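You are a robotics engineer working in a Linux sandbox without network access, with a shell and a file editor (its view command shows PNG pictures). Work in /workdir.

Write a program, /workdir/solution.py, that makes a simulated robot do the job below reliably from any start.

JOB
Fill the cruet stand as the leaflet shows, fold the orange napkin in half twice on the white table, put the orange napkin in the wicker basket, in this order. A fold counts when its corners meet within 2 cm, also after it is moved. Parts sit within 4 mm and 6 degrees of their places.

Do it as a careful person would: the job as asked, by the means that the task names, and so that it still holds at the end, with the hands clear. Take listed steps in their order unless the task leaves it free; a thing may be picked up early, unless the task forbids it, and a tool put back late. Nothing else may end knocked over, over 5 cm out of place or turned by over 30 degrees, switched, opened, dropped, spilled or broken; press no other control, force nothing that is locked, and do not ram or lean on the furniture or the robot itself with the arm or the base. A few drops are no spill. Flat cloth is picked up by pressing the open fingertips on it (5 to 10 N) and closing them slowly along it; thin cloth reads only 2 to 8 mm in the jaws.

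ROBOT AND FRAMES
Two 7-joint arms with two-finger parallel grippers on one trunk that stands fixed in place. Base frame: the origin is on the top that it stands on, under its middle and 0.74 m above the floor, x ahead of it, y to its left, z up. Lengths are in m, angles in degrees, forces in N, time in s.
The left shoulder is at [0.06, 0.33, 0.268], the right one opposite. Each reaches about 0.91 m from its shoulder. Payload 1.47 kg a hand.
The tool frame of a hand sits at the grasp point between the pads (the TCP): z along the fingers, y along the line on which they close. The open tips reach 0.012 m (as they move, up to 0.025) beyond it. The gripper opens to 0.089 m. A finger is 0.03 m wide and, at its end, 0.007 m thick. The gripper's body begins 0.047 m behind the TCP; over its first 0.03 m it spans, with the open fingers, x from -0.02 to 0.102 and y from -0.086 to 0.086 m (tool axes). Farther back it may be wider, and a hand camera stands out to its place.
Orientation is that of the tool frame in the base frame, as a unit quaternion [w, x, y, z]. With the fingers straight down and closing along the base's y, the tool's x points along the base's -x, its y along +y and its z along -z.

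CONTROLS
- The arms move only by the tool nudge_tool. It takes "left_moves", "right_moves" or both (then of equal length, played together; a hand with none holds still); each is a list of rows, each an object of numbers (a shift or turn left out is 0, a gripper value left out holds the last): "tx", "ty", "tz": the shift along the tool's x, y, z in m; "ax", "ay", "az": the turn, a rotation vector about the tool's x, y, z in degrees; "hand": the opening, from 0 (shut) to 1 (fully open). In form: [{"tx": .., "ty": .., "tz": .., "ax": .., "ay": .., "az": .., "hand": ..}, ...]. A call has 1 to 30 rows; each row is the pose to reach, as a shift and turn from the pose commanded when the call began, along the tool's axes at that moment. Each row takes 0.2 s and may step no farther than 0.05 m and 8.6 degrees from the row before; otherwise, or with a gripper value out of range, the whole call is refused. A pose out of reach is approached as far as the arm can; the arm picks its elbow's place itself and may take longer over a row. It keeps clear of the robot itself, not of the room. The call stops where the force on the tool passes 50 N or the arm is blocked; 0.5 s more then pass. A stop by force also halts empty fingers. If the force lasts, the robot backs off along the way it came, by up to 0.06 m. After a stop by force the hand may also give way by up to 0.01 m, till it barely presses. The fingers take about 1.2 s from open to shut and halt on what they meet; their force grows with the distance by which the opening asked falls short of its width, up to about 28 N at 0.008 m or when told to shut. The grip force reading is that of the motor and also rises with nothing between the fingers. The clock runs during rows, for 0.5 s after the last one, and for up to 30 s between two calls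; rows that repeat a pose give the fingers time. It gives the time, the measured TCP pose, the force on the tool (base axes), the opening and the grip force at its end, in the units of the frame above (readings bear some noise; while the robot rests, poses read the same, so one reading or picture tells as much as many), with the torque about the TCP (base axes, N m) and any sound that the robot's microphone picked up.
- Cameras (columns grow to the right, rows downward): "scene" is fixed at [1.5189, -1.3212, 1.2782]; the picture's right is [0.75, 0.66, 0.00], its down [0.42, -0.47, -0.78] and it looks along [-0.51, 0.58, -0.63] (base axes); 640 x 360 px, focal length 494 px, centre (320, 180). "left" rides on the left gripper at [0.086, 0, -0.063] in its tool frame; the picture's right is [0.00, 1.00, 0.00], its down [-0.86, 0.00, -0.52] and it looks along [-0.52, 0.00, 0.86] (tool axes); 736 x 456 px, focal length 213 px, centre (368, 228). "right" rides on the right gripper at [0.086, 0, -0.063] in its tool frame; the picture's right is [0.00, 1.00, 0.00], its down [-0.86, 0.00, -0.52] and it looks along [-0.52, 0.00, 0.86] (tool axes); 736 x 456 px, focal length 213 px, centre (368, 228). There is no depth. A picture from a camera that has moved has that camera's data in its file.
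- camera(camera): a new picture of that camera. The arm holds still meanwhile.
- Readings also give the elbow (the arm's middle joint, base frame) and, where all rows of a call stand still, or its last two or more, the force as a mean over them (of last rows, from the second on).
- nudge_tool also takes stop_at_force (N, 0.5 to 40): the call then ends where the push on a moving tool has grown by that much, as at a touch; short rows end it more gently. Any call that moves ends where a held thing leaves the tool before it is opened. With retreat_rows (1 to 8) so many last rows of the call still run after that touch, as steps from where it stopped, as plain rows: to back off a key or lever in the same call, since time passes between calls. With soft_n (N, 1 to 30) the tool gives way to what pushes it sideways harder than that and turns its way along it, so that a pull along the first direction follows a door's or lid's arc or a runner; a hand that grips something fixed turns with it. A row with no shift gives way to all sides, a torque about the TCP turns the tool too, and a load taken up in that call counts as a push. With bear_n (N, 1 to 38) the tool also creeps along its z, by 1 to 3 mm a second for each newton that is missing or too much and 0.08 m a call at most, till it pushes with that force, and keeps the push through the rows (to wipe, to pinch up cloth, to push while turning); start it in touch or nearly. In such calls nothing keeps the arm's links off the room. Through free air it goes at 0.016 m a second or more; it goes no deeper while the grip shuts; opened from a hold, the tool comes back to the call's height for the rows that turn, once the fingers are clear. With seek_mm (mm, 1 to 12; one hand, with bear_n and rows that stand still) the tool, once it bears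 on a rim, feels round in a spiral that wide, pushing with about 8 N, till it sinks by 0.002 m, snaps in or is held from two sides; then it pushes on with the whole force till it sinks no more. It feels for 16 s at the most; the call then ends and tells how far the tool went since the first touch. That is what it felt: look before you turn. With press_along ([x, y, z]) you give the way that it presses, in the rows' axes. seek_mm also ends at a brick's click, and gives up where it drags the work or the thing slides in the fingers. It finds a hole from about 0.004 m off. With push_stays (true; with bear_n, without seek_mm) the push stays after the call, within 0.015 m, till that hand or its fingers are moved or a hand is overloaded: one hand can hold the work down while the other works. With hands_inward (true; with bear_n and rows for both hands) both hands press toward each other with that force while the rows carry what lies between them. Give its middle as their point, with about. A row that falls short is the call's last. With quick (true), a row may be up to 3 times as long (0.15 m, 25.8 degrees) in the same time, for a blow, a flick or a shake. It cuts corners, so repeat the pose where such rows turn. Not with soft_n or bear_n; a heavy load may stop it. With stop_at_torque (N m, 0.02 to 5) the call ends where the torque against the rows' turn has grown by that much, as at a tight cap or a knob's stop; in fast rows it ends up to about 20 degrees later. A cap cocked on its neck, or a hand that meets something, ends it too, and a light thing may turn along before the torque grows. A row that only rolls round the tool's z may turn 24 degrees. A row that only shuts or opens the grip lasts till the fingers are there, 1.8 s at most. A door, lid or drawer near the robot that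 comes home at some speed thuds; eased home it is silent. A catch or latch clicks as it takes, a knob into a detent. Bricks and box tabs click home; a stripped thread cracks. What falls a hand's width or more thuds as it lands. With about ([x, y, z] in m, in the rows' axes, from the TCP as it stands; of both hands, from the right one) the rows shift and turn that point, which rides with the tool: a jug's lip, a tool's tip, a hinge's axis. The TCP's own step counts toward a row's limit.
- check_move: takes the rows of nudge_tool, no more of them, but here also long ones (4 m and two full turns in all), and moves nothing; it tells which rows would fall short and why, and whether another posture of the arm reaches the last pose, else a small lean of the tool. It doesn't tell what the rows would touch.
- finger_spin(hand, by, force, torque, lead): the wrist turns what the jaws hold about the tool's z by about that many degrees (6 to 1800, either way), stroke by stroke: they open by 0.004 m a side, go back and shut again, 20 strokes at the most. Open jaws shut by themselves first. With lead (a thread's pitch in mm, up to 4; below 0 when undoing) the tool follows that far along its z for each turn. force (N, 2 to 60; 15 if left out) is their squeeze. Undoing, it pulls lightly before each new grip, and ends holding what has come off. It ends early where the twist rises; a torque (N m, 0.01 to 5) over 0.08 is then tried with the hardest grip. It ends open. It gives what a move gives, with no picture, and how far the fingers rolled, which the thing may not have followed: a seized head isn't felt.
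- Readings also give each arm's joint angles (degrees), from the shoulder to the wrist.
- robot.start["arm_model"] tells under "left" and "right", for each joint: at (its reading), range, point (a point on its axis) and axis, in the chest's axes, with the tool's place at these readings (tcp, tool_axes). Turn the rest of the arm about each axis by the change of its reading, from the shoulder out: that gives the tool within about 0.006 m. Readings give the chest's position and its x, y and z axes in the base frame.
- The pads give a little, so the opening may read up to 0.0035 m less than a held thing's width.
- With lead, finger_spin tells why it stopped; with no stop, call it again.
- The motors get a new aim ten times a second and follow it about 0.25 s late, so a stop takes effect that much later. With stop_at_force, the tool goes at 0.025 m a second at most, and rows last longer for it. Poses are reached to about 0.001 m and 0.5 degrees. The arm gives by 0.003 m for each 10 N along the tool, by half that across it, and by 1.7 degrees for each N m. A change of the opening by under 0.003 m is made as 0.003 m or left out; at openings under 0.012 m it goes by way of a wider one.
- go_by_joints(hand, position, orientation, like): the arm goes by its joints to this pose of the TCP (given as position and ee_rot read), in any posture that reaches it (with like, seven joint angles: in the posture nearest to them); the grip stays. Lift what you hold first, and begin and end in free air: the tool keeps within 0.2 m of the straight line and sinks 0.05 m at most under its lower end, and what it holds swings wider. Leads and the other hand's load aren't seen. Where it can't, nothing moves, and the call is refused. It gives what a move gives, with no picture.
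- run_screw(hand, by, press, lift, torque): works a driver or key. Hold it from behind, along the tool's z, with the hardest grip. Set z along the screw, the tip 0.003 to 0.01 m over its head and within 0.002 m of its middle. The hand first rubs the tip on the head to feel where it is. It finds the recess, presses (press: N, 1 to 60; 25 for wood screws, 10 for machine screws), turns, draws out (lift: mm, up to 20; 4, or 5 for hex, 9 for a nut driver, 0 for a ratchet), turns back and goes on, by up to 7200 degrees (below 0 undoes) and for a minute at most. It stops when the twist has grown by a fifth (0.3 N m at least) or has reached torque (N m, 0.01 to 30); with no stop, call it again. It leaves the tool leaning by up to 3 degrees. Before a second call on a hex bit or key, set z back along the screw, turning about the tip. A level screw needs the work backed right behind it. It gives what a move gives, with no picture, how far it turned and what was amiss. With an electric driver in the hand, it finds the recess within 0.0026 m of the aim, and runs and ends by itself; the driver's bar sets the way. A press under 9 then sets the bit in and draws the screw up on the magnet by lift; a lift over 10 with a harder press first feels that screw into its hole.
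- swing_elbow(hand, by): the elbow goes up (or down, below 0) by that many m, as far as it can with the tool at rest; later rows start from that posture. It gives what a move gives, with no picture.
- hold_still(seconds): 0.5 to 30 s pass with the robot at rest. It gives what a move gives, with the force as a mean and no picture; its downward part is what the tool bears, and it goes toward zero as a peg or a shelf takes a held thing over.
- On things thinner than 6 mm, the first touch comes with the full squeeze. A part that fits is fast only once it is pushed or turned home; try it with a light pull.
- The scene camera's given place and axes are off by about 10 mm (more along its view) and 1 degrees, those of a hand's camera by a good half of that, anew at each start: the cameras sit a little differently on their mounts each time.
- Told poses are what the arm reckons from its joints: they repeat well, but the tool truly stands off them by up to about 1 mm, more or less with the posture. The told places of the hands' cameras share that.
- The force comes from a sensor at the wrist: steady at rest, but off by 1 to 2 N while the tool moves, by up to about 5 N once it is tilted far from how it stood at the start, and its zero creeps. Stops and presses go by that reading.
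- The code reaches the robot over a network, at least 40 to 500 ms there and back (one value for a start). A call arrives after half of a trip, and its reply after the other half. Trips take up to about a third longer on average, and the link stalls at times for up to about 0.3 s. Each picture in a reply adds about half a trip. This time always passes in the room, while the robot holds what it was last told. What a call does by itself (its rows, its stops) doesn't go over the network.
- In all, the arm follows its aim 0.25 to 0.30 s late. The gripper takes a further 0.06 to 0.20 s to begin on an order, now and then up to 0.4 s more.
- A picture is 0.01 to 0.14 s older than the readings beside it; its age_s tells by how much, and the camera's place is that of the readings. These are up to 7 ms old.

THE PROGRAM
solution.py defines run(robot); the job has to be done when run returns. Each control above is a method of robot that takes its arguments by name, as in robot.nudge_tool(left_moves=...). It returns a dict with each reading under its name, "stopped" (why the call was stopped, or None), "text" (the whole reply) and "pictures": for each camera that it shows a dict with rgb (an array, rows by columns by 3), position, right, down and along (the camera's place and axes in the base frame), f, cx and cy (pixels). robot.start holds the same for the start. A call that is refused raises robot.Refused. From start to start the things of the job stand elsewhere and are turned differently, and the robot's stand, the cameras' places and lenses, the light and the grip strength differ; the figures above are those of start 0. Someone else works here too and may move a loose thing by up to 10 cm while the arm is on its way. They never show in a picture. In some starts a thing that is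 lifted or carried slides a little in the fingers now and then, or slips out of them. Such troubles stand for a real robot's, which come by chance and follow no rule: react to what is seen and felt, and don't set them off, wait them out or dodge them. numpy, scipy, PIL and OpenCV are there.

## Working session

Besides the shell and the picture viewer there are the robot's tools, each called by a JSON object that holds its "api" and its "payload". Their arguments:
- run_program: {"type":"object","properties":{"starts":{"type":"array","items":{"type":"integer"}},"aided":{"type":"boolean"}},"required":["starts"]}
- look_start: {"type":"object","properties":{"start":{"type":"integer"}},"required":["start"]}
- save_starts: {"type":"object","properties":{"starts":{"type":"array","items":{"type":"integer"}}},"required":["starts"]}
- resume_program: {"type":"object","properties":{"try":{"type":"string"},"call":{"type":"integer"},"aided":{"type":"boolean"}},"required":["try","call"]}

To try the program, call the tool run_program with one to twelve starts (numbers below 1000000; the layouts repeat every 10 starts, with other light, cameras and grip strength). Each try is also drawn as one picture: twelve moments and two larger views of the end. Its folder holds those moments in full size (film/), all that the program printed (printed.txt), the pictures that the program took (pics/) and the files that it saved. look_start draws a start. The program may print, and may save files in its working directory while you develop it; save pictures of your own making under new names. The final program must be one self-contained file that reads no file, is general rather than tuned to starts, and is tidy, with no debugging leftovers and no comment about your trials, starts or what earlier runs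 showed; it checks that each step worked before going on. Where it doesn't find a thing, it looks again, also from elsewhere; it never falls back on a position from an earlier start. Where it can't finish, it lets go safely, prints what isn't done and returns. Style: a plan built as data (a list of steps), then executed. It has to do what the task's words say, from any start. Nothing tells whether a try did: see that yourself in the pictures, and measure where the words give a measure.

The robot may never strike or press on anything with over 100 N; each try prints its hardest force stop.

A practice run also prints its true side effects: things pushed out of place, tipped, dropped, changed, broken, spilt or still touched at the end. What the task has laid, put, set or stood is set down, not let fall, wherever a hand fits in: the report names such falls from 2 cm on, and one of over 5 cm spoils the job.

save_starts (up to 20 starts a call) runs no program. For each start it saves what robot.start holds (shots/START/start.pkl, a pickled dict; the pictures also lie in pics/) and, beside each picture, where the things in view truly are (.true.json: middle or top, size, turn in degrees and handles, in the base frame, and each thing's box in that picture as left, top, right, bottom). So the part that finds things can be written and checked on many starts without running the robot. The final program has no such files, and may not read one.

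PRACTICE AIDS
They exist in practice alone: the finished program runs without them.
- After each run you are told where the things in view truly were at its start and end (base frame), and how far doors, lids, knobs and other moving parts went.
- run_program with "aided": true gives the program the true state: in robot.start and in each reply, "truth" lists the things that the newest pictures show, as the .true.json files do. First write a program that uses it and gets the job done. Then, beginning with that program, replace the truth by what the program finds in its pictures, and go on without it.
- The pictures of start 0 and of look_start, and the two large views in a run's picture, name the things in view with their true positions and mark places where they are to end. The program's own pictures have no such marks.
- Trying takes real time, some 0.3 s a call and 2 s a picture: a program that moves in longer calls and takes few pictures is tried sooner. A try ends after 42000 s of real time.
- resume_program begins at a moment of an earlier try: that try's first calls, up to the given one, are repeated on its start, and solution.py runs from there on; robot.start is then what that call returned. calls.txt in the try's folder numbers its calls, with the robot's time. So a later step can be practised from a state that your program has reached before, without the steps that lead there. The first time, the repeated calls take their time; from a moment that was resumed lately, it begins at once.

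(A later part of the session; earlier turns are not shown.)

```bash
cd /workdir && wc -l src/*.py && cat src/h_fingers.py
```

```text
  295 src/a_base.py
  114 src/b_view.py
  170 src/c_find.py
  144 src/d_cruetfind.py
   78 src/e_clothfind.py
  118 src/f_eyes.py
  376 src/g_cruets.py
  148 src/h_fingers.py
  229 src/i_napkin.py
   44 src/j_plan.py
 1716 total


# ------------------------------------------------------------------ handling cloth

# A pinch sets one finger on the cloth (depth in from the hem) and the other on the table (outside it).
# The hand is rolled till the load on the two, from -1 (all on the inner) to 1 (all on the outer), lies
# within balance. The outer finger then sweeps the hem up against the inner one, pressing with bear.
Pinch = namedtuple("Pinch", "depth outside thickness bear balance follow reads")
SINGLE_HEM = Pinch(0.0465, 0.006, 0.001, 6, (-0.35, 0.35), 1.0, (0.0012, 0.006))
DOUBLE_HEM = Pinch(0.041, 0.008, 0.0014, 6, (-0.4, 0.4), 1.0, (0.0036, 0.008))
CLOSED_CORNER = Pinch(0.042, 0.012, 0.0015, 8, (-0.6, -0.1), 0.7, (0.0015, 0.03))


HOP = 0.005


class Fingers:
    """Slides, pinches and lays cloth."""

    def __init__(self, arms):
        self.arms = arms
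        self.table = dict.fromkeys(HANDS, 0.0)   # the height at which each hand last felt the table

    def slide(self, hand, places):
        """Press on the cloth and lead it through places, each its middle's x, y and the hand's side."""
        def over(place, height):
            return reaching(hand, np.r_[place[:2], height], place[2], pitch_only=True)

        arms = self.arms
        arms.glide({hand: reaching(hand, np.r_[places[0][:2], 0.16], places[0][2])}, 0.07)
        arms.move(hand, over(places[0], 0.06), over(places[0], 0.025))
        arms.move(hand, over(places[0], 0.0), step=0.008)
        arms.settle(hand, bear_n=5)
        for here, there in zip(places, places[1:]):
            height = lowest(arms.pose(hand))
            count = max(1, int(abs(there[2] - here[2]) / 4))
            arms.move(hand, *[over(here + (there - here) * k / count, height) for k in range(1, count + 1)],
                      step=0.02, bear_n=5)
        arms.rise(hand, 0.12)

    def poise(self, pinch, hems, inward, side):
        """Bring the hands over their places at the hems; returns their poses as a function of height."""
        opening = pinch.depth + pinch.outside
        middles = {hand: hem + inward * (pinch.depth - opening / 2) for hand, hem in hems.items()}
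        roll = -inward * np.degrees(np.arctan(pinch.thickness / (opening + FINGER_END)))

        def at(height):
            return {hand: reaching(hand, np.r_[middle, height], side, roll, True) for hand, middle in middles.items()}

        if max(np.linalg.norm(self.arms.pose(hand).p[:2] - middles[hand]) for hand in hems) > 0.04 or \
                max(abs(wrap(side_and_lean(self.arms.pose(hand).R)[0] - side)) for hand in hems) > 20:
            self.arms.glide({hand: reaching(hand, np.r_[middle, TRAVEL_HEIGHT], side)
                             for hand, middle in middles.items()}, opening)
        self.arms.follow([at(0.06)], step=0.03, opening=opening)
        return at

    def pinch(self, pinch, at, inward):
        """Take up the hems; returns whether each hand holds as much cloth as it should."""
        arms, opening, hands = self.arms, pinch.depth + pinch.outside, list(at(0.03))
        arms.follow([at(0.032)], step=0.03)
        if any(abs(arms.opening(hand) - opening) > 0.002 for hand in hands):
            arms.grip(hands, opening)
        arms.follow([at(0.008 + pinch.thickness + finger_reach(opening) - TIP)], step=0.008)
        self._level(pinch, hands, inward)
        for hand in hands:
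            self.table[hand] = lowest(arms.pose(hand)) + TIP - finger_reach(opening) - 0.0006
        arms.call("nudge_tool", **{hand + "_moves": self._sweep(pinch, hand, inward) for hand in hands},
                  bear_n=pinch.bear)
        ease = [{"tz": -rise, "hand": 0.0} for rise in (0.002, 0.004, 0.005, 0.005, 0.006, 0.006)]
        arms.call("nudge_tool", **{hand + "_moves": ease for hand in hands})
        return all(pinch.reads[0] <= arms.opening(hand) <= pinch.reads[1] for hand in hands)

    def _level(self, pinch, hands, inward):
        arms, opening = self.arms, pinch.depth + pinch.outside
        unloaded = {hand: arms.wrench(hand) for hand in hands}
        rolls = dict.fromkeys(hands, 0.0)
        for attempt in range(10):
            moves = {hand + "_moves": [{"ax": rolls[hand]}] * (4 if attempt else 6) for hand in hands}
            arms.call("nudge_tool", **moves, bear_n=pinch.bear, push_stays=True)
            for hand in hands:
                R = arms.pose(hand).R
                force, torque = arms.wrench(hand) - unloaded[hand]
                torque -= np.cross(R[:, 2] * finger_reach(opening), force)
                sense = np.sign(R[:2, 1] @ inward)
                balance = sense * (torque @ R[:, 0]) / max(force[2], 2) / (opening / 2 + 0.003)
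                good = balance <= pinch.balance[1] and (balance >= pinch.balance[0] or attempt >= 5)
                error = np.clip(balance - np.mean(pinch.balance), -1, 1)
                rolls[hand] = 0.0 if good else float(sense * error * 0.035 / (opening + FINGER_END))
            if not any(rolls.values()):
                return

    def _sweep(self, pinch, hand, inward):
        """Rows that shut the hand while its inner fingertip stays put and the outer one stays on the table."""
        R, start = self.arms.pose(hand).R, self.arms.opening(hand)
        sense = np.sign(R[:2, 1] @ inward)
        drop = max(0.0, np.tan(np.radians(-inward @ side_and_lean(R)[1]))) * (
            pinch.depth + pinch.outside + FINGER_END)

        def fingertip(opening):
            return np.array([0, sense * opening / 2, pinch.follow * finger_reach(opening)])

        def slope(opening):
            return np.degrees(np.arctan(drop / (opening + FINGER_END)))

        rows = []
        for opening in np.linspace(start, 0, int(start / 0.005) + 1)[1:]:
            roll = -sense * (slope(max(opening, 0.02)) - slope(start))
            x, y, z = fingertip(start) - Rotation.from_euler("x", roll, degrees=True).apply(fingertip(opening))
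            rows.append({"tx": x, "ty": y, "tz": z, "ax": roll,
                         "hand": max(opening, 0.014) / FULL_OPENING if opening else 0.0})
        return rows + rows[-1:] * 3

    def spread(self, hands, forward, opening):
        """Open the hands so that the rear finger stays put and the other one pushes the hem forward."""
        moves = {}
        for hand in hands:
            R, rows = self.arms.pose(hand).R, []
            for width in np.linspace(0.004, opening, 6)[1:]:
                x, y, z = R.T @ np.r_[forward * width / 2, abs(R[2, 1]) * width / 2]
                rows.append({"tx": x, "ty": y, "tz": z, "hand": max(width, 0.014) / FULL_OPENING})
            moves[hand + "_moves"] = rows + rows[-1:] * 2
        self.arms.call("nudge_tool", **moves)

    def stroke(self, hands, way, rise=0.03):
        """Brush the standing hems over: level along way, then up."""
        poses = {hand: self.arms.pose(hand) for hand in hands}
        self.arms.release([{hand: shifted(pose, np.r_[way * share, z]) for hand, pose in poses.items()}
                           for share, z in ((0, HOP), (0.55, HOP), (1, 0), (1, rise))], step=0.008)

    def lay_over(self, ends, forward, side, height, short, stroke, slack=0.0):
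        """Lift the pinched hems and lay them over, so that they come to lie at ends."""
        arms = self.arms
        starts = {hand: tip_of(arms.pose(hand))[:2] for hand in ends}
        inward = {"left": heading(side) * -slack, "right": heading(side) * slack}

        def at(places, ahead, z):
            return {hand: reaching(hand, np.r_[place + forward * ahead + inward[hand], z + self.table[hand]], side)
                    for hand, place in places.items()}

        arms.follow([at(starts, 0, 0.04)], step=0.008)
        arms.follow([at(starts, 0.015, 0.08), at(starts, 0.06, 0.14)], step=0.02)
        arms.follow([at(ends, -back, back - 0.033) for back in (0.16, 0.12, 0.085)], step=0.02)
        last = {hand: shifted(pose, np.r_[-forward * (short + 0.02), 0])
                for hand, pose in at(ends, 0.02, height).items()}
        arms.follow([at(ends, -0.06, 0.03), last], step=0.01)
        self.spread(ends, forward, 0.03)
        self.stroke(ends, forward * stroke)
        arms.release([at(ends, -0.08, 0.17)], step=0.03)
```

```bash
cd /workdir && cat src/i_napkin.py
```

```text
# ------------------------------------------------------------------ the napkin

INSET = 0.065                # how far from its corners the napkin is taken for the first fold
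BEYOND = (0.001, 0.008)      # how far past the far hem the left and the right hand aim
STAGGER = 0.008              # how far to the right they aim, so that the layers end flush on that side
SLACK = 0.0
INSETS2 = (0.09, 0.11, 0.11, 0.125, 0.09)
SHORT2, LATERAL2, HIGH = 0.048, 0.001, 0.056


def rectangle(half, place):
    """Points round the edge of a rectangle."""
    along, edge = np.linspace(-1, 1, 13), np.ones(13)
    points = np.vstack([np.c_[along, edge], np.c_[along, -edge], np.c_[edge, along], np.c_[-edge, along]])
    return points * half @ spin(place[2])[:2, :2].T + place[:2]


def room_for(half, place, obstacles):
    """How far a rectangle at place keeps from the points obstacles."""
    return box_distance((obstacles - place[:2]) @ spin(place[2])[:2, :2], half).min()


def arms_gap(left_grip, right_grip):
    """How far the right wrist keeps from the left forearm, with both hands upright over the table."""
    elbow, wrist = elbow_and_wrist("left", np.r_[left_grip, 0.33])
    return np.linalg.norm(np.cross(np.r_[right_grip, 0.33] - SHOULDER["left"] - wrist, unit(elbow - wrist)))


class Napkin:
    """Folds the napkin and puts it away; the left hand does all but the first fold alone."""

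    hand = "left"

    def __init__(self, arms, eyes):
        self.arms, self.eyes, self.fingers = arms, eyes, Fingers(arms)
        self.middle, self.facing = None, 0.0

    def see(self, height=0.22):
        """Look down on the napkin; returns it as a Cloth."""
        eyes = self.eyes
        for attempt in range(5):
            if self.middle is None:
                self.middle = eyes.search(self.hand, spot_napkin, "napkin")
            view = eyes.look_down(self.hand, self.middle, min(0.33, height + 0.03 * attempt))
            rim, true_edge = napkin_rim(view, self.middle, eyes.basket)
            if rim is None:
                self.middle = None
                continue
            cloth = Cloth(rim, self.facing)
            self.middle, self.facing = cloth.middle, cloth.turn
            eyes.table_edge = eyes.table_edge or find_table_edge(view)
            if true_edge.all():
                return cloth
        raise Trouble("the napkin does not show as a whole")

    def see_basket(self):
        eyes = self.eyes
        for _ in range(3):
            if eyes.basket is not None:
                spot = eyes.basket[:2] + [-0.05, 0.08]
                eyes.basket = find_basket(eyes.look_down(self.hand, spot, 0.24))
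                if eyes.basket is not None:
                    return eyes.basket
            eyes.basket = eyes.search(self.hand, find_basket, "basket")
        raise Trouble("the basket does not show clearly")

    def obstacles(self):
        eyes = self.eyes
        return np.vstack([rectangle(BASKET_HALF, eyes.basket), rectangle(BOARD_HALF, eyes.stand),
                          SHOULDER["left"][:2] + 0.07 * np.array([heading(a) for a in range(0, 360, 15)]),
                          np.c_[np.linspace(0, 0.9, 60), np.full(60, eyes.table_edge + 0.005)]])

    def bring(self, cloth, goal, height=0.22):
        """Slide the napkin to goal (its middle's x, y and its turn); returns it as it then lies."""
        obstacles = self.obstacles()
        for _ in range(4):
            start = np.r_[cloth.middle, cloth.turn]
            if np.linalg.norm((goal - start) * [1, 1, 0.003]) < 0.012:
                return cloth
            via = detour(start, goal, lambda place: room_for(cloth.size / 2, place, obstacles), 0.03)
            offset = [0, 0, -10 - (start[2] + goal[2]) / 2]
            self.fingers.slide(self.hand, [start + offset, via + offset, goal + offset])
            self.middle, self.facing = goal[:2], goal[2]
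            cloth = self.see(height)
        raise Trouble("the napkin does not slide to where it is needed")

    def take(self, pinch, cloth, hems, inward, side):
        """Pinch up the hems, if the napkin still lies as cloth; returns whether they are held."""
        fingers = self.fingers
        fingers.poise(pinch, hems, inward, side)
        hems = {hand: self._hem_close_up(hand, cloth, hem, inward) for hand, hem in hems.items()}
        if any(hem is None for hem in hems.values()):
            return False
        at = fingers.poise(pinch, hems, inward, side)
        if fingers.pinch(pinch, at, inward):
            return True
        fingers.spread(hems, -inward, 0.03)
        fingers.stroke(hems, -inward * 0.025)
        return False

    def _hem_close_up(self, hand, cloth, hem, inward):
        """Where the hem is, as seen from just above it; None if the napkin has been moved."""
        rim, true_edge = napkin_rim(self.eyes.look(hand), cloth.middle, self.eyes.basket)
        near = [] if rim is None else rim[true_edge & (np.linalg.norm(rim - hem, axis=1) < 0.1)]
        if len(near) < 30 or np.percentile(KDTree(cloth.rim).query(near)[0], 70) > 0.012:
            return None
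        depth, aside = ((near - hem) @ spin(bearing(inward))[:2, :2]).T
        depth = depth[np.abs(aside) < 0.02]
        return hem + inward * np.percentile(depth, 10) if len(depth) > 10 else None

    def _bench(self):
        """The place for the first fold: clear of things, and within easy reach of both hands."""
        eyes, left, right = self.eyes, SHOULDER["left"][:2], SHOULDER["right"][:2]
        half = np.full(2, NAPKIN_HALF)
        basket, stand = rectangle(BASKET_HALF, eyes.basket), rectangle(BOARD_HALF, eyes.stand)

        def cost(place):
            h = NAPKIN_HALF
            left_grip, right_grip, right_end, *outermost = place[:2] + np.array([
                (0.019 - h, h - INSET), (0.019 - h, INSET - h), (h + 0.02, INSET - h),
                (0.019 - h, h - INSET + 0.11), (h, h - INSET + 0.11), (-h, h + 0.01)]) @ spin(place[2])[:2, :2].T
            room = room_for(half, place, basket)
            beyond = np.linalg.norm(np.vstack([basket, stand]) - right_end, axis=1).min()
            stretch = np.linalg.norm(right_end - right)
            spare = [room - 0.024, room_for(half, place, stand) - 0.03, room_for(half, place, left[None]) - 0.11,
                     eyes.table_edge - 0.025 - max(y for _, y in outermost), np.linalg.norm(right_grip - left) - 0.16,
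                     beyond - 0.033, arms_gap(left_grip, right_grip) - 0.128, 0.805 - stretch]
            return (np.square(np.minimum(spare, 0) / 0.008).sum() + 2 * max(0, 0.035 - room)
                    + 6 * max(0, 0.044 - beyond)
                    + 10 * max(0, 0.255 - np.linalg.norm(left_grip - left))
                    + 2 * max(0, right_grip[1] - left[1])
                    + max(stretch, 0.62) + 5 * max(0, stretch - 0.76)
                    + 1.5 * max(np.linalg.norm(right_grip - right), 0.69) + 0.0003 * abs(place[2]))

        bounds = (0.35, 0.5), (eyes.table_edge - 0.4, eyes.table_edge - 0.2), (-35, 0)
        return differential_evolution(cost, bounds, strategy="rand1bin", tol=5e-4, seed=0, polish=False).x

    def fold_once(self):
        """Lay the near hem over onto the far one, with both hands."""
        arms, eyes = self.arms, self.eyes
        eyes.park("right")
        self.see_basket()
        for _ in range(4):
            cloth = self.see(0.28)
            if eyes.table_edge is None:
                eyes.table_edge = eyes.search(self.hand, find_table_edge, "table's edge")
            cloth = self.bring(cloth, self._bench(), 0.26)
            near_right, near_left, far_right, far_left = (cloth.corner(a, b) for a in (-1, 1) for b in (-1, 1))
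            side = bearing(near_left - near_right + far_left - far_right)
            forward, across = heading(side - 90), heading(side)
            hems = {"left": near_left - INSET * across, "right": near_right + INSET * across}
            far = {"left": far_left + (far_right - far_left) * INSET / (2 * NAPKIN_HALF) + BEYOND[0] * forward,
                   "right": far_right + (far_left - far_right) * INSET / (2 * NAPKIN_HALF) + BEYOND[1] * forward}
            if arms.pose("right").p[1] < -0.25:
                arms.glide({"right": reaching("right", [0.5, -0.2, 0.31], 90)})
            if self.take(SINGLE_HEM, cloth, hems, forward, side):
                break
            self._clear_right_hand()
        else:
            raise Trouble("the napkin's hem could not be picked up")
        grips = {hand: tip_of(arms.pose(hand))[:2] for hand in HANDS}
        ends = {hand: grips[hand] + forward * ((far[hand] - grips[hand]) @ forward) - STAGGER * across
                for hand in HANDS}
        self.fingers.lay_over(ends, forward, side, 0.0065, 0.036, 0.036, slack=SLACK)
        self._clear_right_hand()
        self.middle = self.middle + forward * NAPKIN_HALF / 2
        self._check_size(self.see(), (NAPKIN_HALF, 2 * NAPKIN_HALF))

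    def _clear_right_hand(self):
        self.arms.rise("right", 0.24)
        self.eyes.park("right")

    def _check_size(self, cloth, size):
        self.cloth = cloth
        if np.abs(cloth.size - size - 0.008).max() > 0.025:
            raise Trouble("the folded napkin measures %.0f by %.0f cm" % tuple(100 * cloth.size))

    def fold_again(self):
        """Lay the right end over onto the left one."""
        cloth, hand = self.cloth, self.hand
        place = np.array([0.44, max(self.eyes.table_edge - 0.325, self.eyes.stand[1] + 0.345), 0.0])
        for inset in INSETS2:
            cloth = self.bring(cloth, place)
            start, end = cloth.corner(1, -1), cloth.corner(1, 1)
            forward = unit(end - start)
            side = bearing(forward) - 90
            hem = start + inset * unit(cloth.corner(-1, -1) - start)
            if self.take(DOUBLE_HEM, cloth, {hand: hem}, forward, side):
                break
            cloth = self.see()
        else:
            raise Trouble("the napkin's end could not be picked up")
        end = end + heading(side) * ((hem - start) @ heading(side) + LATERAL2)
        self.fingers.lay_over({hand: end}, forward, side, 0.0075, SHORT2, 0.025)
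        self.middle = self.middle + forward * NAPKIN_HALF / 2
        self._check_size(self.see(0.17), (NAPKIN_HALF, NAPKIN_HALF))

    def put_in_basket(self):
        """Take the napkin by the corner where its creases meet, and draw it in over the rim."""
        arms, hand = self.arms, self.hand
        for _ in range(4):
            basket = self.see_basket()
            frame = spin(basket[2])[:2, :2]
            cloth = self.bring(self.see(0.17), np.r_[basket[:2] + frame @ [0.0, 0.292], basket[2] + 40], 0.17)
            forward = heading(cloth.turn - 135)
            corner = cloth.corner(-1, -1)
            corner = corner + forward * ((cloth.rim - corner) @ forward).max()
            basket_stays = np.linalg.norm((self.see_basket() - basket)[:2]) < 0.008
            if basket_stays and self.take(CLOSED_CORNER, cloth, {hand: corner}, -forward, cloth.turn - 45):
                break
        else:
            raise Trouble("the folded napkin could not be picked up")
        grip, via = tip_of(arms.pose(hand))[:2], basket[:2] + frame @ [0.03, 0.07]
        diagonal = heading(basket[2] - 135)
        end = basket[:2] + diagonal * (0.132 - CLOSED_CORNER.depth)

        def at(place, height, turned=1.0):
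            return reaching(hand, np.r_[place, height], cloth.turn - 45 + turned * (basket[2] - cloth.turn))

        arms.move(hand, at(grip, 0.04, 0), step=0.008)
        arms.move(hand, at(grip + 0.01 * forward, HIGH, 0), at((grip + via) / 2, HIGH, 0), at(via, HIGH, 0.6),
                  at(end - 0.075 * diagonal, HIGH), step=0.012)
        arms.move(hand, at(end - 0.025 * diagonal, 0.05), at(end, 0.018), step=0.01)
        self.fingers.spread([hand], diagonal, 0.036)
        rim, _ = napkin_rim(self.eyes.look_down(hand, basket[:2], 0.2), basket[:2])
        if rim is None or box_distance((rim - basket[:2]) @ frame, BASKET_HALF).max() > 0.005:
            raise Trouble("the napkin does not lie inside the basket")
```

```bash
cd /workdir && cat src/a_base.py src/j_plan.py; cat dev/build.sh dev/v.sh dev/e36.py; cat dev/hooks2.py
```

```text
import itertools
from collections import namedtuple

import cv2
import numpy as np
from scipy import ndimage
from scipy.optimize import differential_evolution, least_squares
from scipy.spatial import KDTree
from scipy.spatial.transform import Rotation

# ------------------------------------------------------------------ the robot

HANDS = ("left", "right")
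SHOULDER = {"left": np.array([0.06, 0.33, 0.268]), "right": np.array([0.06, -0.33, 0.268])}
FULL_OPENING, FINGER_WIDTH, FINGER_END = 0.089, 0.03, 0.007
TIP = 0.025                  # how far nearly shut fingertips reach beyond the TCP
WRIST_BACK, WRIST_SIDE = 0.247, 0.076
UPPER_ARM, FOREARM = 0.2977, 0.3511
LEAST_RISE = 15.0            # the upper arms rise this much, to pass over things
OVER_LEAFLET = 26.5          # and the right one, seen from the side, this much
JUST_OVER_LEAFLET = 23.5
UP = np.array([0.0, 0.0, 1.0])
MOUNT_SPREAD = np.array([0.005] * 3 + [0.008] * 3)   # how far a hand camera may sit off its told place

Pose = namedtuple("Pose", "p R")


class Trouble(Exception):
    """A step did not work out."""


class Slipped(Trouble):
    """A held thing left the fingers."""


def heading(degrees):
    return np.array([np.cos(np.radians(degrees)), np.sin(np.radians(degrees))])


def bearing(v):
    return float(np.degrees(np.arctan2(v[1], v[0])))


def wrap(degrees):
    return (degrees + 180.0) % 360.0 - 180.0


def unit(v):
    return v / (np.linalg.norm(v, axis=-1, keepdims=True) + 1e-12)


def spin(degrees):
    return Rotation.from_euler("z", degrees, degrees=True).as_matrix()


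def tip_over(lean):
    """The turn that tips the vertical toward the level vector lean (its length in degrees)."""
    return Rotation.from_rotvec([-lean[1], lean[0], 0.0], degrees=True).as_matrix()


def attitude(camera_side, lean=(0.0, 0.0)):
    """Fingers down, the camera toward the bearing camera_side, the wrist leaning by lean."""
    return tip_over(lean) @ spin(camera_side) @ np.diag([1.0, -1.0, -1.0])


def lean_of(axis):
    """The lean of an upward axis, as tip_over takes it."""
    return unit(axis[:2]) * np.degrees(np.arccos(np.clip(axis[2], -1, 1)))


def side_and_lean(R):
    lean = lean_of(-R[:, 2])
    return bearing(tip_over(lean).T @ R[:, 0]), lean


def at_tip(point, R):
    return Pose(np.asarray(point, float) - TIP * R[:, 2], R)


def tip_of(pose):
    return pose.p + TIP * pose.R[:, 2]


def lowest(pose):
    """The height of the fingertips' lowest edge."""
    return tip_of(pose)[2] - FINGER_WIDTH / 2 * abs(pose.R[2, 0])


def shifted(pose, by):
    return Pose(pose.p + by, pose.R)


def elbow_and_wrist(hand, flange, axis=UP):
    """Where the arm's joints are, from its shoulder and with the elbow up, for a hand along axis behind flange."""
    flange = flange - SHOULDER[hand]
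    wrist = flange - WRIST_SIDE * unit(flange - (flange @ axis) * axis)
    d = np.linalg.norm(wrist)
    cosine = (UPPER_ARM ** 2 + d ** 2 - FOREARM ** 2) / (2 * UPPER_ARM * d)
    rise = np.arccos(np.clip(cosine, -1, 1)) + np.arcsin(wrist[2] / d)
    return UPPER_ARM * np.r_[np.cos(rise) * unit(wrist[:2]), np.sin(rise)], wrist


def within_reach(hand, pose, over=OVER_LEAFLET):
    """Whether the arm holds the pose with its upper arm rising enough, and not folded tight."""
    elbow, wrist = elbow_and_wrist(hand, pose.p - WRIST_BACK * pose.R[:, 2], pose.R[:, 2])
    return (0.17 < np.linalg.norm(wrist) < 0.635 and np.degrees(np.arcsin(elbow[2] / UPPER_ARM)) >= LEAST_RISE
            and (hand == "left" or bearing(elbow[[0, 2]]) >= over))


def reaching(hand, tip, side, lean=(0.0, 0.0), pitch_only=False):
    """The pose with the fingertips at tip, leaning no more beyond lean than the arm needs.

    With pitch_only the line between the fingertips keeps its slope.
    """
    tip = np.asarray(tip, float)
    home = (SHOULDER[hand] - tip)[:2]
    far = np.linalg.norm(home) > 0.45
    way = unit(home) * (1 if far else -1)
    if pitch_only:
        way = heading(side) * np.sign(heading(side) @ way if far else heading(side)[1] * SHOULDER[hand][1])
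    for over, more in itertools.product((OVER_LEAFLET, JUST_OVER_LEAFLET), range(0, 46, 2)):
        pose = at_tip(tip, attitude(side, lean + way * more))
        room = np.linalg.norm((pose.p - WRIST_BACK * pose.R[:, 2] - SHOULDER[hand])[:2])
        if within_reach(hand, pose, over) and room > (0.245 if tip[2] < 0.2 else 0.2):
            return shifted(pose, UP * FINGER_WIDTH / 2 * abs(pose.R[2, 0]))
    raise Trouble(f"the {hand} hand cannot reach {tip.round(2)}")


def between(a, b, count):
    turn = Rotation.from_matrix(a.R.T @ b.R).as_rotvec()
    return [Pose(a.p + (b.p - a.p) * k / count,
                 a.R @ Rotation.from_rotvec(turn * k / count).as_matrix())
            for k in range(1, count + 1)]


def rows_needed(a, b, step):
    angle = np.degrees(Rotation.from_matrix(a.R.T @ b.R).magnitude())
    return max(1, int(np.ceil(max(np.linalg.norm(b.p - a.p) / step, angle / 8.0))))


class Arms:
    """The robot's controls, in terms of poses in the base frame."""

    def __init__(self, robot):
        self.robot = robot
        self.state = dict(robot.start)

    def call(self, control, **arguments):
        try:
            reply = getattr(self.robot, control)(**arguments)
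        except self.robot.Refused as refusal:
            raise Trouble(f"{control} was refused: {refusal}")
        self.state.update(reply)
        return reply

    def pose(self, hand):
        w, x, y, z = self.state[hand + "_ee_rot"]
        return Pose(np.array(self.state[hand + "_position"], float),
                    Rotation.from_quat([x, y, z, w]).as_matrix())

    def opening(self, hand):
        return self.state[hand + "_opening"]

    def settle(self, hand, **options):
        """Stand still for a moment; returns the force and the torque on the tool."""
        self.call("nudge_tool", **{hand + "_moves": [{}] * 4}, **options)
        return self.wrench(hand)

    def wrench(self, hand):
        return np.array([self.state[hand + "_wrist_force"], self.state[hand + "_torque"]], float)

    def _row(self, hand, goal, opening):
        now = self.pose(hand)
        shift = now.R.T @ (goal.p - now.p)
        turn = Rotation.from_matrix(now.R.T @ goal.R).as_rotvec(degrees=True)
        row = dict(zip(("tx", "ty", "tz", "ax", "ay", "az"), map(float, (*shift, *turn))))
        if opening is not None:
            row["hand"] = min(1.0, opening / FULL_OPENING)
        return row

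    def follow(self, waypoints, step=0.04, opening=None, **options):
        """Lead the hands together through waypoints, each a dict of hand: Pose.

        Returns whether a touch that was asked for (stop_at_force) ended the move.
        """
        last = {hand: self.pose(hand) for hand in waypoints[0]}
        path = []
        for waypoint in waypoints:
            count = max(rows_needed(last[h], waypoint[h], step) for h in last)
            legs = {h: between(last[h], waypoint[h], count) for h in last}
            path += [{h: legs[h][k] for h in last} for k in range(count)]
            last = waypoint
        for part in np.array_split(np.arange(len(path)), -(-len(path) // 20)):
            moves = {h + "_moves": [self._row(h, path[k][h], opening) for k in part] for h in last}
            stopped = self.call("nudge_tool", **moves, **options)["stopped"]
            if stopped and "left the tool" in stopped:
                raise Slipped(stopped)
            if stopped and "as was asked" in stopped:
                return True
            if stopped:
                raise Trouble(stopped)
        for hand, goal in last.items():
            if np.linalg.norm(self.pose(hand).p - goal.p) > 0.015:
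                raise Trouble(f"the {hand} hand fell short of its goal")
        return False

    def move(self, hand, *poses, **options):
        return self.follow([{hand: pose} for pose in poses], **options)

    def arc(self, hand, goal, count=8):
        """Poses from here to goal that turn the hand the way round that its wrist joint allows."""
        now = self.pose(hand)
        (side0, lean0), (side1, lean1) = side_and_lean(now.R), side_and_lean(goal.R)
        out0, out1 = (bearing(pose.p - SHOULDER[hand]) for pose in (now, goal))
        joint = self.state[hand + "_joint angles"][6] * (1 if hand == "left" else -1)
        rough = wrap(side1 - out1) - joint + out1 - out0
        turn = rough + wrap(side1 - side0 - rough)
        return [Pose(now.p + (goal.p - now.p) * t, attitude(side0 + turn * t, lean0 + (lean1 - lean0) * t))
                for t in np.arange(1, count + 1) / count]

    def glide(self, goals, opening=None):
        """Take the hands through free air to their goals, a dict of hand: Pose."""
        arcs = {hand: self.arc(hand, goal) for hand, goal in goals.items()}
        self.release([dict(zip(arcs, poses)) for poses in zip(*arcs.values())], step=0.045, opening=opening)
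        for hand in goals:
            self.raise_elbow(hand)

    def release(self, waypoints, **options):
        """Follow waypoints with hands that are meant to hold nothing."""
        try:
            self.follow(waypoints, **options)
        except Slipped:
            self.follow(waypoints[-1:], **options)

    def rise(self, hand, height, opening=None):
        """Bring the fingertips straight up to at least this height."""
        now = self.pose(hand)
        tip = tip_of(now)
        if tip[2] < height - 0.005:
            top = shifted(now, UP * (height - tip[2]))
            if not within_reach(hand, top):
                top = reaching(hand, tip_of(top), *side_and_lean(now.R))
            first = shifted(now, UP * min(0.05, height - tip[2]))
            self.release([{hand: first}, {hand: top}], step=0.025, opening=opening)

    def grip(self, hands, opening):
        row = {"hand": min(1.0, opening / FULL_OPENING)}
        self.call("nudge_tool", **{hand + "_moves": [row] for hand in hands})

    def raise_elbow(self, hand):
        """Swing the elbow back up if it has wandered to one side."""
        elbow = np.array(self.state[hand + "_elbow"]) - SHOULDER[hand]
        pose = self.pose(hand)
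        out = unit((pose.p - WRIST_BACK * pose.R[:, 2] - SHOULDER[hand])[:2])
        if abs(out[0] * elbow[1] - out[1] * elbow[0]) > 0.25 * abs(elbow[2]):
            self.call("swing_elbow", hand=hand, by=0.15)


# ------------------------------------------------------------------ the things

# A kind's outline lists (height, radius); hoops are its level edges: height, radius and the angle round
# from the front to which they show; paint is the span of heights that bears its colour; cap is the
# height, radius and colour of a circle on its top. It is held at the height grasp, or at waist if it has fallen.
Kind = namedtuple("Kind", "outline hoops paint cap radius height grasp grasp_width waist")
METAL, WOOD = (0.5, 0.5, 0.5), (0.35, 0.26, 0.19)
BOTTLE = Kind(((0.01, 0.0225), (0.062, 0.0225), (0.086, 0.0095), (0.1, 0.0092)),
              ((0.1, 0.0105, 80), (0.108, 0.0105, 150)),
              (0.035, 0.08), (0.109, 0.008, METAL), 0.0225, 0.128, 0.102, 0.021, 0.043)
SHAKER = Kind(((0.015, 0.016), (0.059, 0.016)), ((0.051, 0.016, 75), (0.0595, 0.016, 140)),
              (0.024, 0.046), (0.062, 0.012, METAL), 0.016, 0.066, 0.045, 0.032, 0.036)
CUP = Kind(((0.01, 0.016), (0.045, 0.016)), ((0.045, 0.016, 125), (0.045, 0.0125, 50)),
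           (0.02, 0.04), (0.06, 0.007, WOOD), 0.016, 0.066, 0.039, 0.032, 0.031)
Cruet = namedtuple("Cruet", "name kind colour ring")
PAD = 0.013                  # the grasp height of a cruet lies this far beyond the TCP

# The stand in its own frame: x from the handle toward the small rings.
BOARD_HALF, BOARD_TOP, RING_TOP = np.array([0.0678, 0.1097]), 0.012, 0.0317
RINGS = ([(-0.0236, 0.072 * k, 0.0252) for k in (-1, 0, 1)]
         + [(0.0424, 0.056 * k, 0.0187) for k in (-1.5, -0.5, 0.5, 1.5)])
HANDLE = np.array([(-0.063, y, z) for y, z in ((-0.036, 0.012), (-0.036, 0.143), (-0.03, 0.155), (-0.018, 0.16),
                                               (0.018, 0.16), (0.03, 0.155), (0.036, 0.143), (0.036, 0.012))])

# What the leaflet shows, in its order; colours are red, green and blue as shares of the table's white.
LEAFLET = [Cruet("oil bottle", BOTTLE, (0.58, 0.5, 0.02), 0),
           Cruet("green sauce bottle", BOTTLE, (0.18, 0.4, 0.1), 1),
           Cruet("vinegar bottle", BOTTLE, (0.36, 0.08, 0.09), 2),
           Cruet("salt shaker", SHAKER, (0.68, 0.68, 0.7), 3),
           Cruet("pepper shaker", SHAKER, (0.18, 0.16, 0.14), 4),
           Cruet("paprika shaker", SHAKER, (0.55, 0.19, 0.05), 5),
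           Cruet("toothpick holder", CUP, (0.15, 0.22, 0.46), 6)]
TRAY_FLOOR, TRAY_RIM = 0.004, 0.012
TRAVEL_HEIGHT = 0.18         # fingertips this high pass over the stand and the bottles
BASKET_HALF, BASKET_RIM = np.array([0.12, 0.12]), 0.038
NAPKIN_HALF = 0.1715
WORK_AREA = (0.2, 0.86, -0.72, 0.78)


# ------------------------------------------------------------------ the plan

Step = namedtuple("Step", "what action arguments", defaults=[()])


def make_plan(arms):
    eyes = Eyes(arms)
    cruets, napkin = Cruets(arms, eyes), Napkin(arms, eyes)
    return [Step("find the cruet stand", eyes.calibrate),
            Step("find the cruets", cruets.survey),
            *[Step(f"put the {cruet.name} in its ring", cruets.put_in_stand, (cruet,)) for cruet in LEAFLET],
            Step("fold the napkin in half", napkin.fold_once),
            Step("fold the napkin in half again", napkin.fold_again),
            Step("put the napkin in the basket", napkin.put_in_basket)]


def let_go(arms):
    """Set down whatever the hands still hold, and lift them clear."""
    for hand in HANDS:
        try:
            if arms.state[hand + "_finger_force"] > 3:
                now = arms.pose(hand)
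                arms.move(hand, shifted(now, -UP * max(0.0, tip_of(now)[2] - 0.01)), step=0.01, stop_at_force=3)
                arms.grip([hand], arms.opening(hand) + 0.02)
            arms.rise(hand, TRAVEL_HEIGHT)
        except Trouble as trouble:
            print(f"The {hand} hand could not be taken clear: {trouble}")


def run(robot):
    arms = Arms(robot)
    plan = make_plan(arms)
    for number, step in enumerate(plan):
        try:
            step.action(*step.arguments)
        except Trouble as trouble:
            print(f"Could not {step.what}: {trouble}")
            print("Not done: " + "; ".join(later.what for later in plan[number:]))
            break
    else:
        print("The stand is filled, and the napkin lies folded in the basket.")
    let_go(arms)
#!/bin/sh
# build.sh [extra dev files] ; with no argument the clean program
cd /workdir; cat src/[a-j]_*.py "$@" > solution.py; python -m py_compile solution.py
#!/bin/sh
# v.sh experiment 'dict(...)'
cd /workdir; echo "VAR=$2" > dev/var.py; dev/build.sh dev/hooks2.py dev/keys.py dev/var.py dev/$1.py

def run(robot):
    arms=Arms(robot); eyes=Eyes(arms); eyes.mounts['left'][:]=np.array(VAR['mount'])/1000; eyes.table_edge=VAR['edge']; eyes.stand=np.array(VAR['stand'])
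    N=Napkin(arms,eyes); F=N.fingers; hand='left'; eyes.look(hand); eyes.look('scene'); IX.extend(VAR['ix'])
    t=TRUTH['wicker basket']; basket=eyes.basket=np.r_[t['centre'][:2],(t['yaw']+45)%90-45]
    N.middle=np.array(tr('orange napkin')['centre'][:2]); N.facing=45
    frame=spin(basket[2])[:2,:2]
    def note(k):
        eyes.look(hand); eyes.look('scene'); n=own(); tip=tip_of(arms.pose(hand)); a=bearing(n.mean(0)[:2]-tip[:2])-45
        print(k,'a%d'%a,'z%d'%(1000*n[3,2]),*[_f((n[k]-n[3])@spin(a)) for k in(1,0,2)],'o%.1f'%(1000*arms.opening(hand)))
    turn=VAR.get('turn',40); H=VAR.get('high',HIGH)
    cloth=N.bring(N.see(.17),np.r_[basket[:2]+frame@VAR.get('at',[0,.292]),basket[2]+turn],.17)
    forward=heading(cloth.turn-135); corner=cloth.corner(-1,-1); corner=corner+forward*((cloth.rim-corner)@forward).max()
    P=CLOSED_CORNER._replace(**VAR.get('pinch',{}))
    print(N.take(P,cloth,{hand:corner},-forward,cloth.turn-45)); note('pinched')
    grip,via=tip_of(arms.pose(hand))[:2],basket[:2]+frame@VAR.get('via',[0.03,0.07])
    diagonal=heading(basket[2]-135); end=basket[:2]+diagonal*(0.132-P.depth)
    def at(place,height,turned=1.0): return reaching(hand,np.r_[place,height],cloth.turn-45+turned*(basket[2]-cloth.turn))
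    arms.move(hand,at(grip,0.04,0),step=0.008); note('lift')
    arms.move(hand,at(grip+0.01*forward,min(H,0.075),0),at((grip+via)/2,H,0),step=.012); note('rim')
    arms.move(hand,at(via,H,0.6),step=.012); note('via')
    arms.move(hand,at(end-0.075*diagonal,H),step=0.012); note('over')
    arms.move(hand,at(end-0.025*diagonal,0.055),step=.01); note('low')
    arms.move(hand,at(end,0.018),step=0.01); note('down')
    F.spread([hand],diagonal,0.036); eyes.look_down(hand,basket[:2],0.2); tell('END'); print(*OUT)


# ---- development hooks (never part of the final program)
import pickle, sys, time, json, traceback
LOG=open('log.txt','w',buffering=1)
def log(*a): print(*a,file=LOG)
TRUTH={}; NPIC=[0]; NCALL=[0]; IX=[]; OUT=[]
_SKIP={'_logged','call','follow','move','look','release','<module>','run','wrapped','look_from','<genexpr>','<listcomp>','_run','grip'}
def TAG():
    f=sys._getframe(1); n=[]
    while f and f.f_code.co_name!='run':
        if f.f_code.co_name not in _SKIP: n.append(f.f_code.co_name+(':'+f.f_locals['cruet'].name.split()[0] if f.f_code.co_name=='put_in_stand' else ''))
        f=f.f_back
    return '/'.join(n[::-1])
_call=Arms.call
def _logged(self,control,**a):
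    r=_call(self,control,**a); NCALL[0]+=1
    for t in r.get('truth') or []: TRUTH[t['name']]=t
    if control=='camera':
        p=dict(r['pictures'][a['camera']]); n=f"v{NPIC[0]:03d}"; NPIC[0]+=1
        p['png']=cv2.imencode('.png',p.pop('rgb'))[1]
        pickle.dump({'pic':p,'cam':a['camera'],'tag':TAG(),'truth':r.get('truth'),'mount':EYES[0].mounts[a['camera']].copy() if EYES else None,'st':{k:v for k,v in self.state.items() if k.startswith(('left_','right_','time'))}},open(n+'.pkl','wb'))
        log(NCALL[0],'pic',n,a['camera'],TAG())
    else:
        hs=[h for h in HANDS if h+'_moves' in a or a.get('hand')==h]
        log(NCALL[0],f"{self.state['time_s']:.1f}",TAG(),control[:5] if control[0]!='n' else '',{k:v for k,v in a.items() if 'moves' not in k} or '',*[f"{h[0].upper()}{len(a.get(h+'_moves',[]))} {self.state[h+'_position']} F{self.state[h+'_wrist_force']} M{self.state[h+'_torque']} o{self.state[h+'_opening']} g{self.state[h+'_finger_force']} J{self.state[h+'_joint angles']}" for h in hs],r['stopped'] or '',{k:v for k,v in r.items() if 'sound' in k} or '')
    return r
Arms.call=_logged
EYES=[]
def after(cls,name):
    def deco(fn):
        old=getattr(cls,name)
        def wrapped(self,*a,**k):
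            try: r=old(self,*a,**k)
            except Trouble as e: log('## TROUBLE',name,e); fn(self,e,*a,**k); raise
            fn(self,r,*a,**k); return r
        setattr(cls,name,wrapped)
    return deco
_f=lambda v: '(%d,%d,%d)'%tuple(np.round(1000*v)) if len(v)>2 and abs(v[2])>0.006 else '(%d,%d)'%tuple(np.round(1000*np.asarray(v[:2])))
def say(*a): log('##',*a); OUT.append(' '.join(map(str,a)))
def tr(name): return next((t for n,t in TRUTH.items() if name in n),None)
@after(Eyes,'__init__')
def _(s,r,*a): EYES.append(s)
@after(Eyes,'calibrate')
def _(s,r):
    t=tr('cruet stand'); log('## mounts',{k:(v*1000).round(1).tolist() for k,v in s.mounts.items()},s.stand,t and _f(s.stand[:2]-t['centre'][:2]))
@after(Cruets,'_pick')
def _(s,r,c):
    t=tr(c.name)
    if r is None or isinstance(r,Trouble): say(c.name[:5],'pick:',r)
    elif t: log('## pick',c.name,_f(r.foot[:2]-t['centre'][:2]),round(r.foot[2],3),'lean',side_and_lean(r.grasp.R)[1].round())
@after(Cruets,'_seat')
def _(s,r,c,hold):
    n=NCALL[0]-SEAT[0]
    if n>3: say(c.name[:5],'rim x%d'%((n-3)//5),'' if r is True else r)
SEAT=[0]
@after(Cruets,'_bring_to_stand')
def _(s,r,c,*a):
    SEAT[0]=NCALL[0]; t=tr('cruet stand')
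    if r is not True and r is not np.True_: say(c.name[:5],'carry:',r)
    elif t: log('## stand',_f(s.eyes.stand[:2]-t['centre'][:2]),round(s.eyes.stand[2]-t['yaw']+90,1),'held',_f(np.array(tr(c.name)['centre'][:2])-ring_of(c,s.eyes.stand,0.06)[:2]),tr(c.name)['tilt'])
@after(Cruets,'_set_down')
def _(s,r,c,*a): say(c.name[:5],'setdown')
@after(Eyes,'find_stand_again')
def _(s,r,*a): say('again',r or '',s.stand.round(4))
@after(Cruets,'_leave')
def _(s,r,c):
    if r is not True: say(c.name[:5],'leave:',r)
def own():
    t=tr('orange napkin')
    if not t: return None
    C=np.array(t['own_corners'])
    if not IX: IX.extend(int(np.argmax((C-C.mean(0))[:,:2]@np.array(d))) for d in [(-1,-1),(-1,1),(1,-1),(1,1)])
    return C[IX]
@after(Napkin,'see')
def _(s,r,*a):
    n=own()
    if n is not None and not isinstance(r,Trouble): log('## see',r.middle.round(3),round(r.turn,1),r.size.round(3),[_f(r.corner(x,y)-n[np.argmin(np.linalg.norm(n[:,:2]-r.corner(x,y),axis=1)),:2]) for x in (-1,1) for y in (-1,1)],'edge',s.eyes.table_edge,'own',n.tolist())
@after(Napkin,'_bench')
def _(s,r): log('## bench',r)
@after(Fingers,'pinch')
def _(s,r,p,at,inward): say('o',*['%.1f'%(1000*s.arms.opening(h)) for h in at(0.03)],'' if r is True else 'BAD')
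@after(Napkin,'fold_once')
def _(s,r):
    n=own()
    if n is not None and hasattr(s,'cloth'): say('F1 R',_f((n[0]-n[2])@spin(s.cloth.turn)),'L',_f((n[1]-n[3])@spin(s.cloth.turn)),'|')
def tell(name):
    n=own()
    if n is not None: n=n[[2,0,1,3]]; say(name,*[_f(v-n[0]) for v in n[1:]],'MAX',int(1000*max(np.linalg.norm(a-b) for a in n for b in n)),'z',int(1000*tr('orange napkin')['top_z']),'|')
@after(Napkin,'fold_again')
def _(s,r): tell('F2')
@after(Napkin,'put_in_basket')
def _(s,r): tell('BASKET')
_run=run
def run(robot):
    try: _run(robot)
    except Exception: print(traceback.format_exc()[-900:])
    print(*OUT)
```

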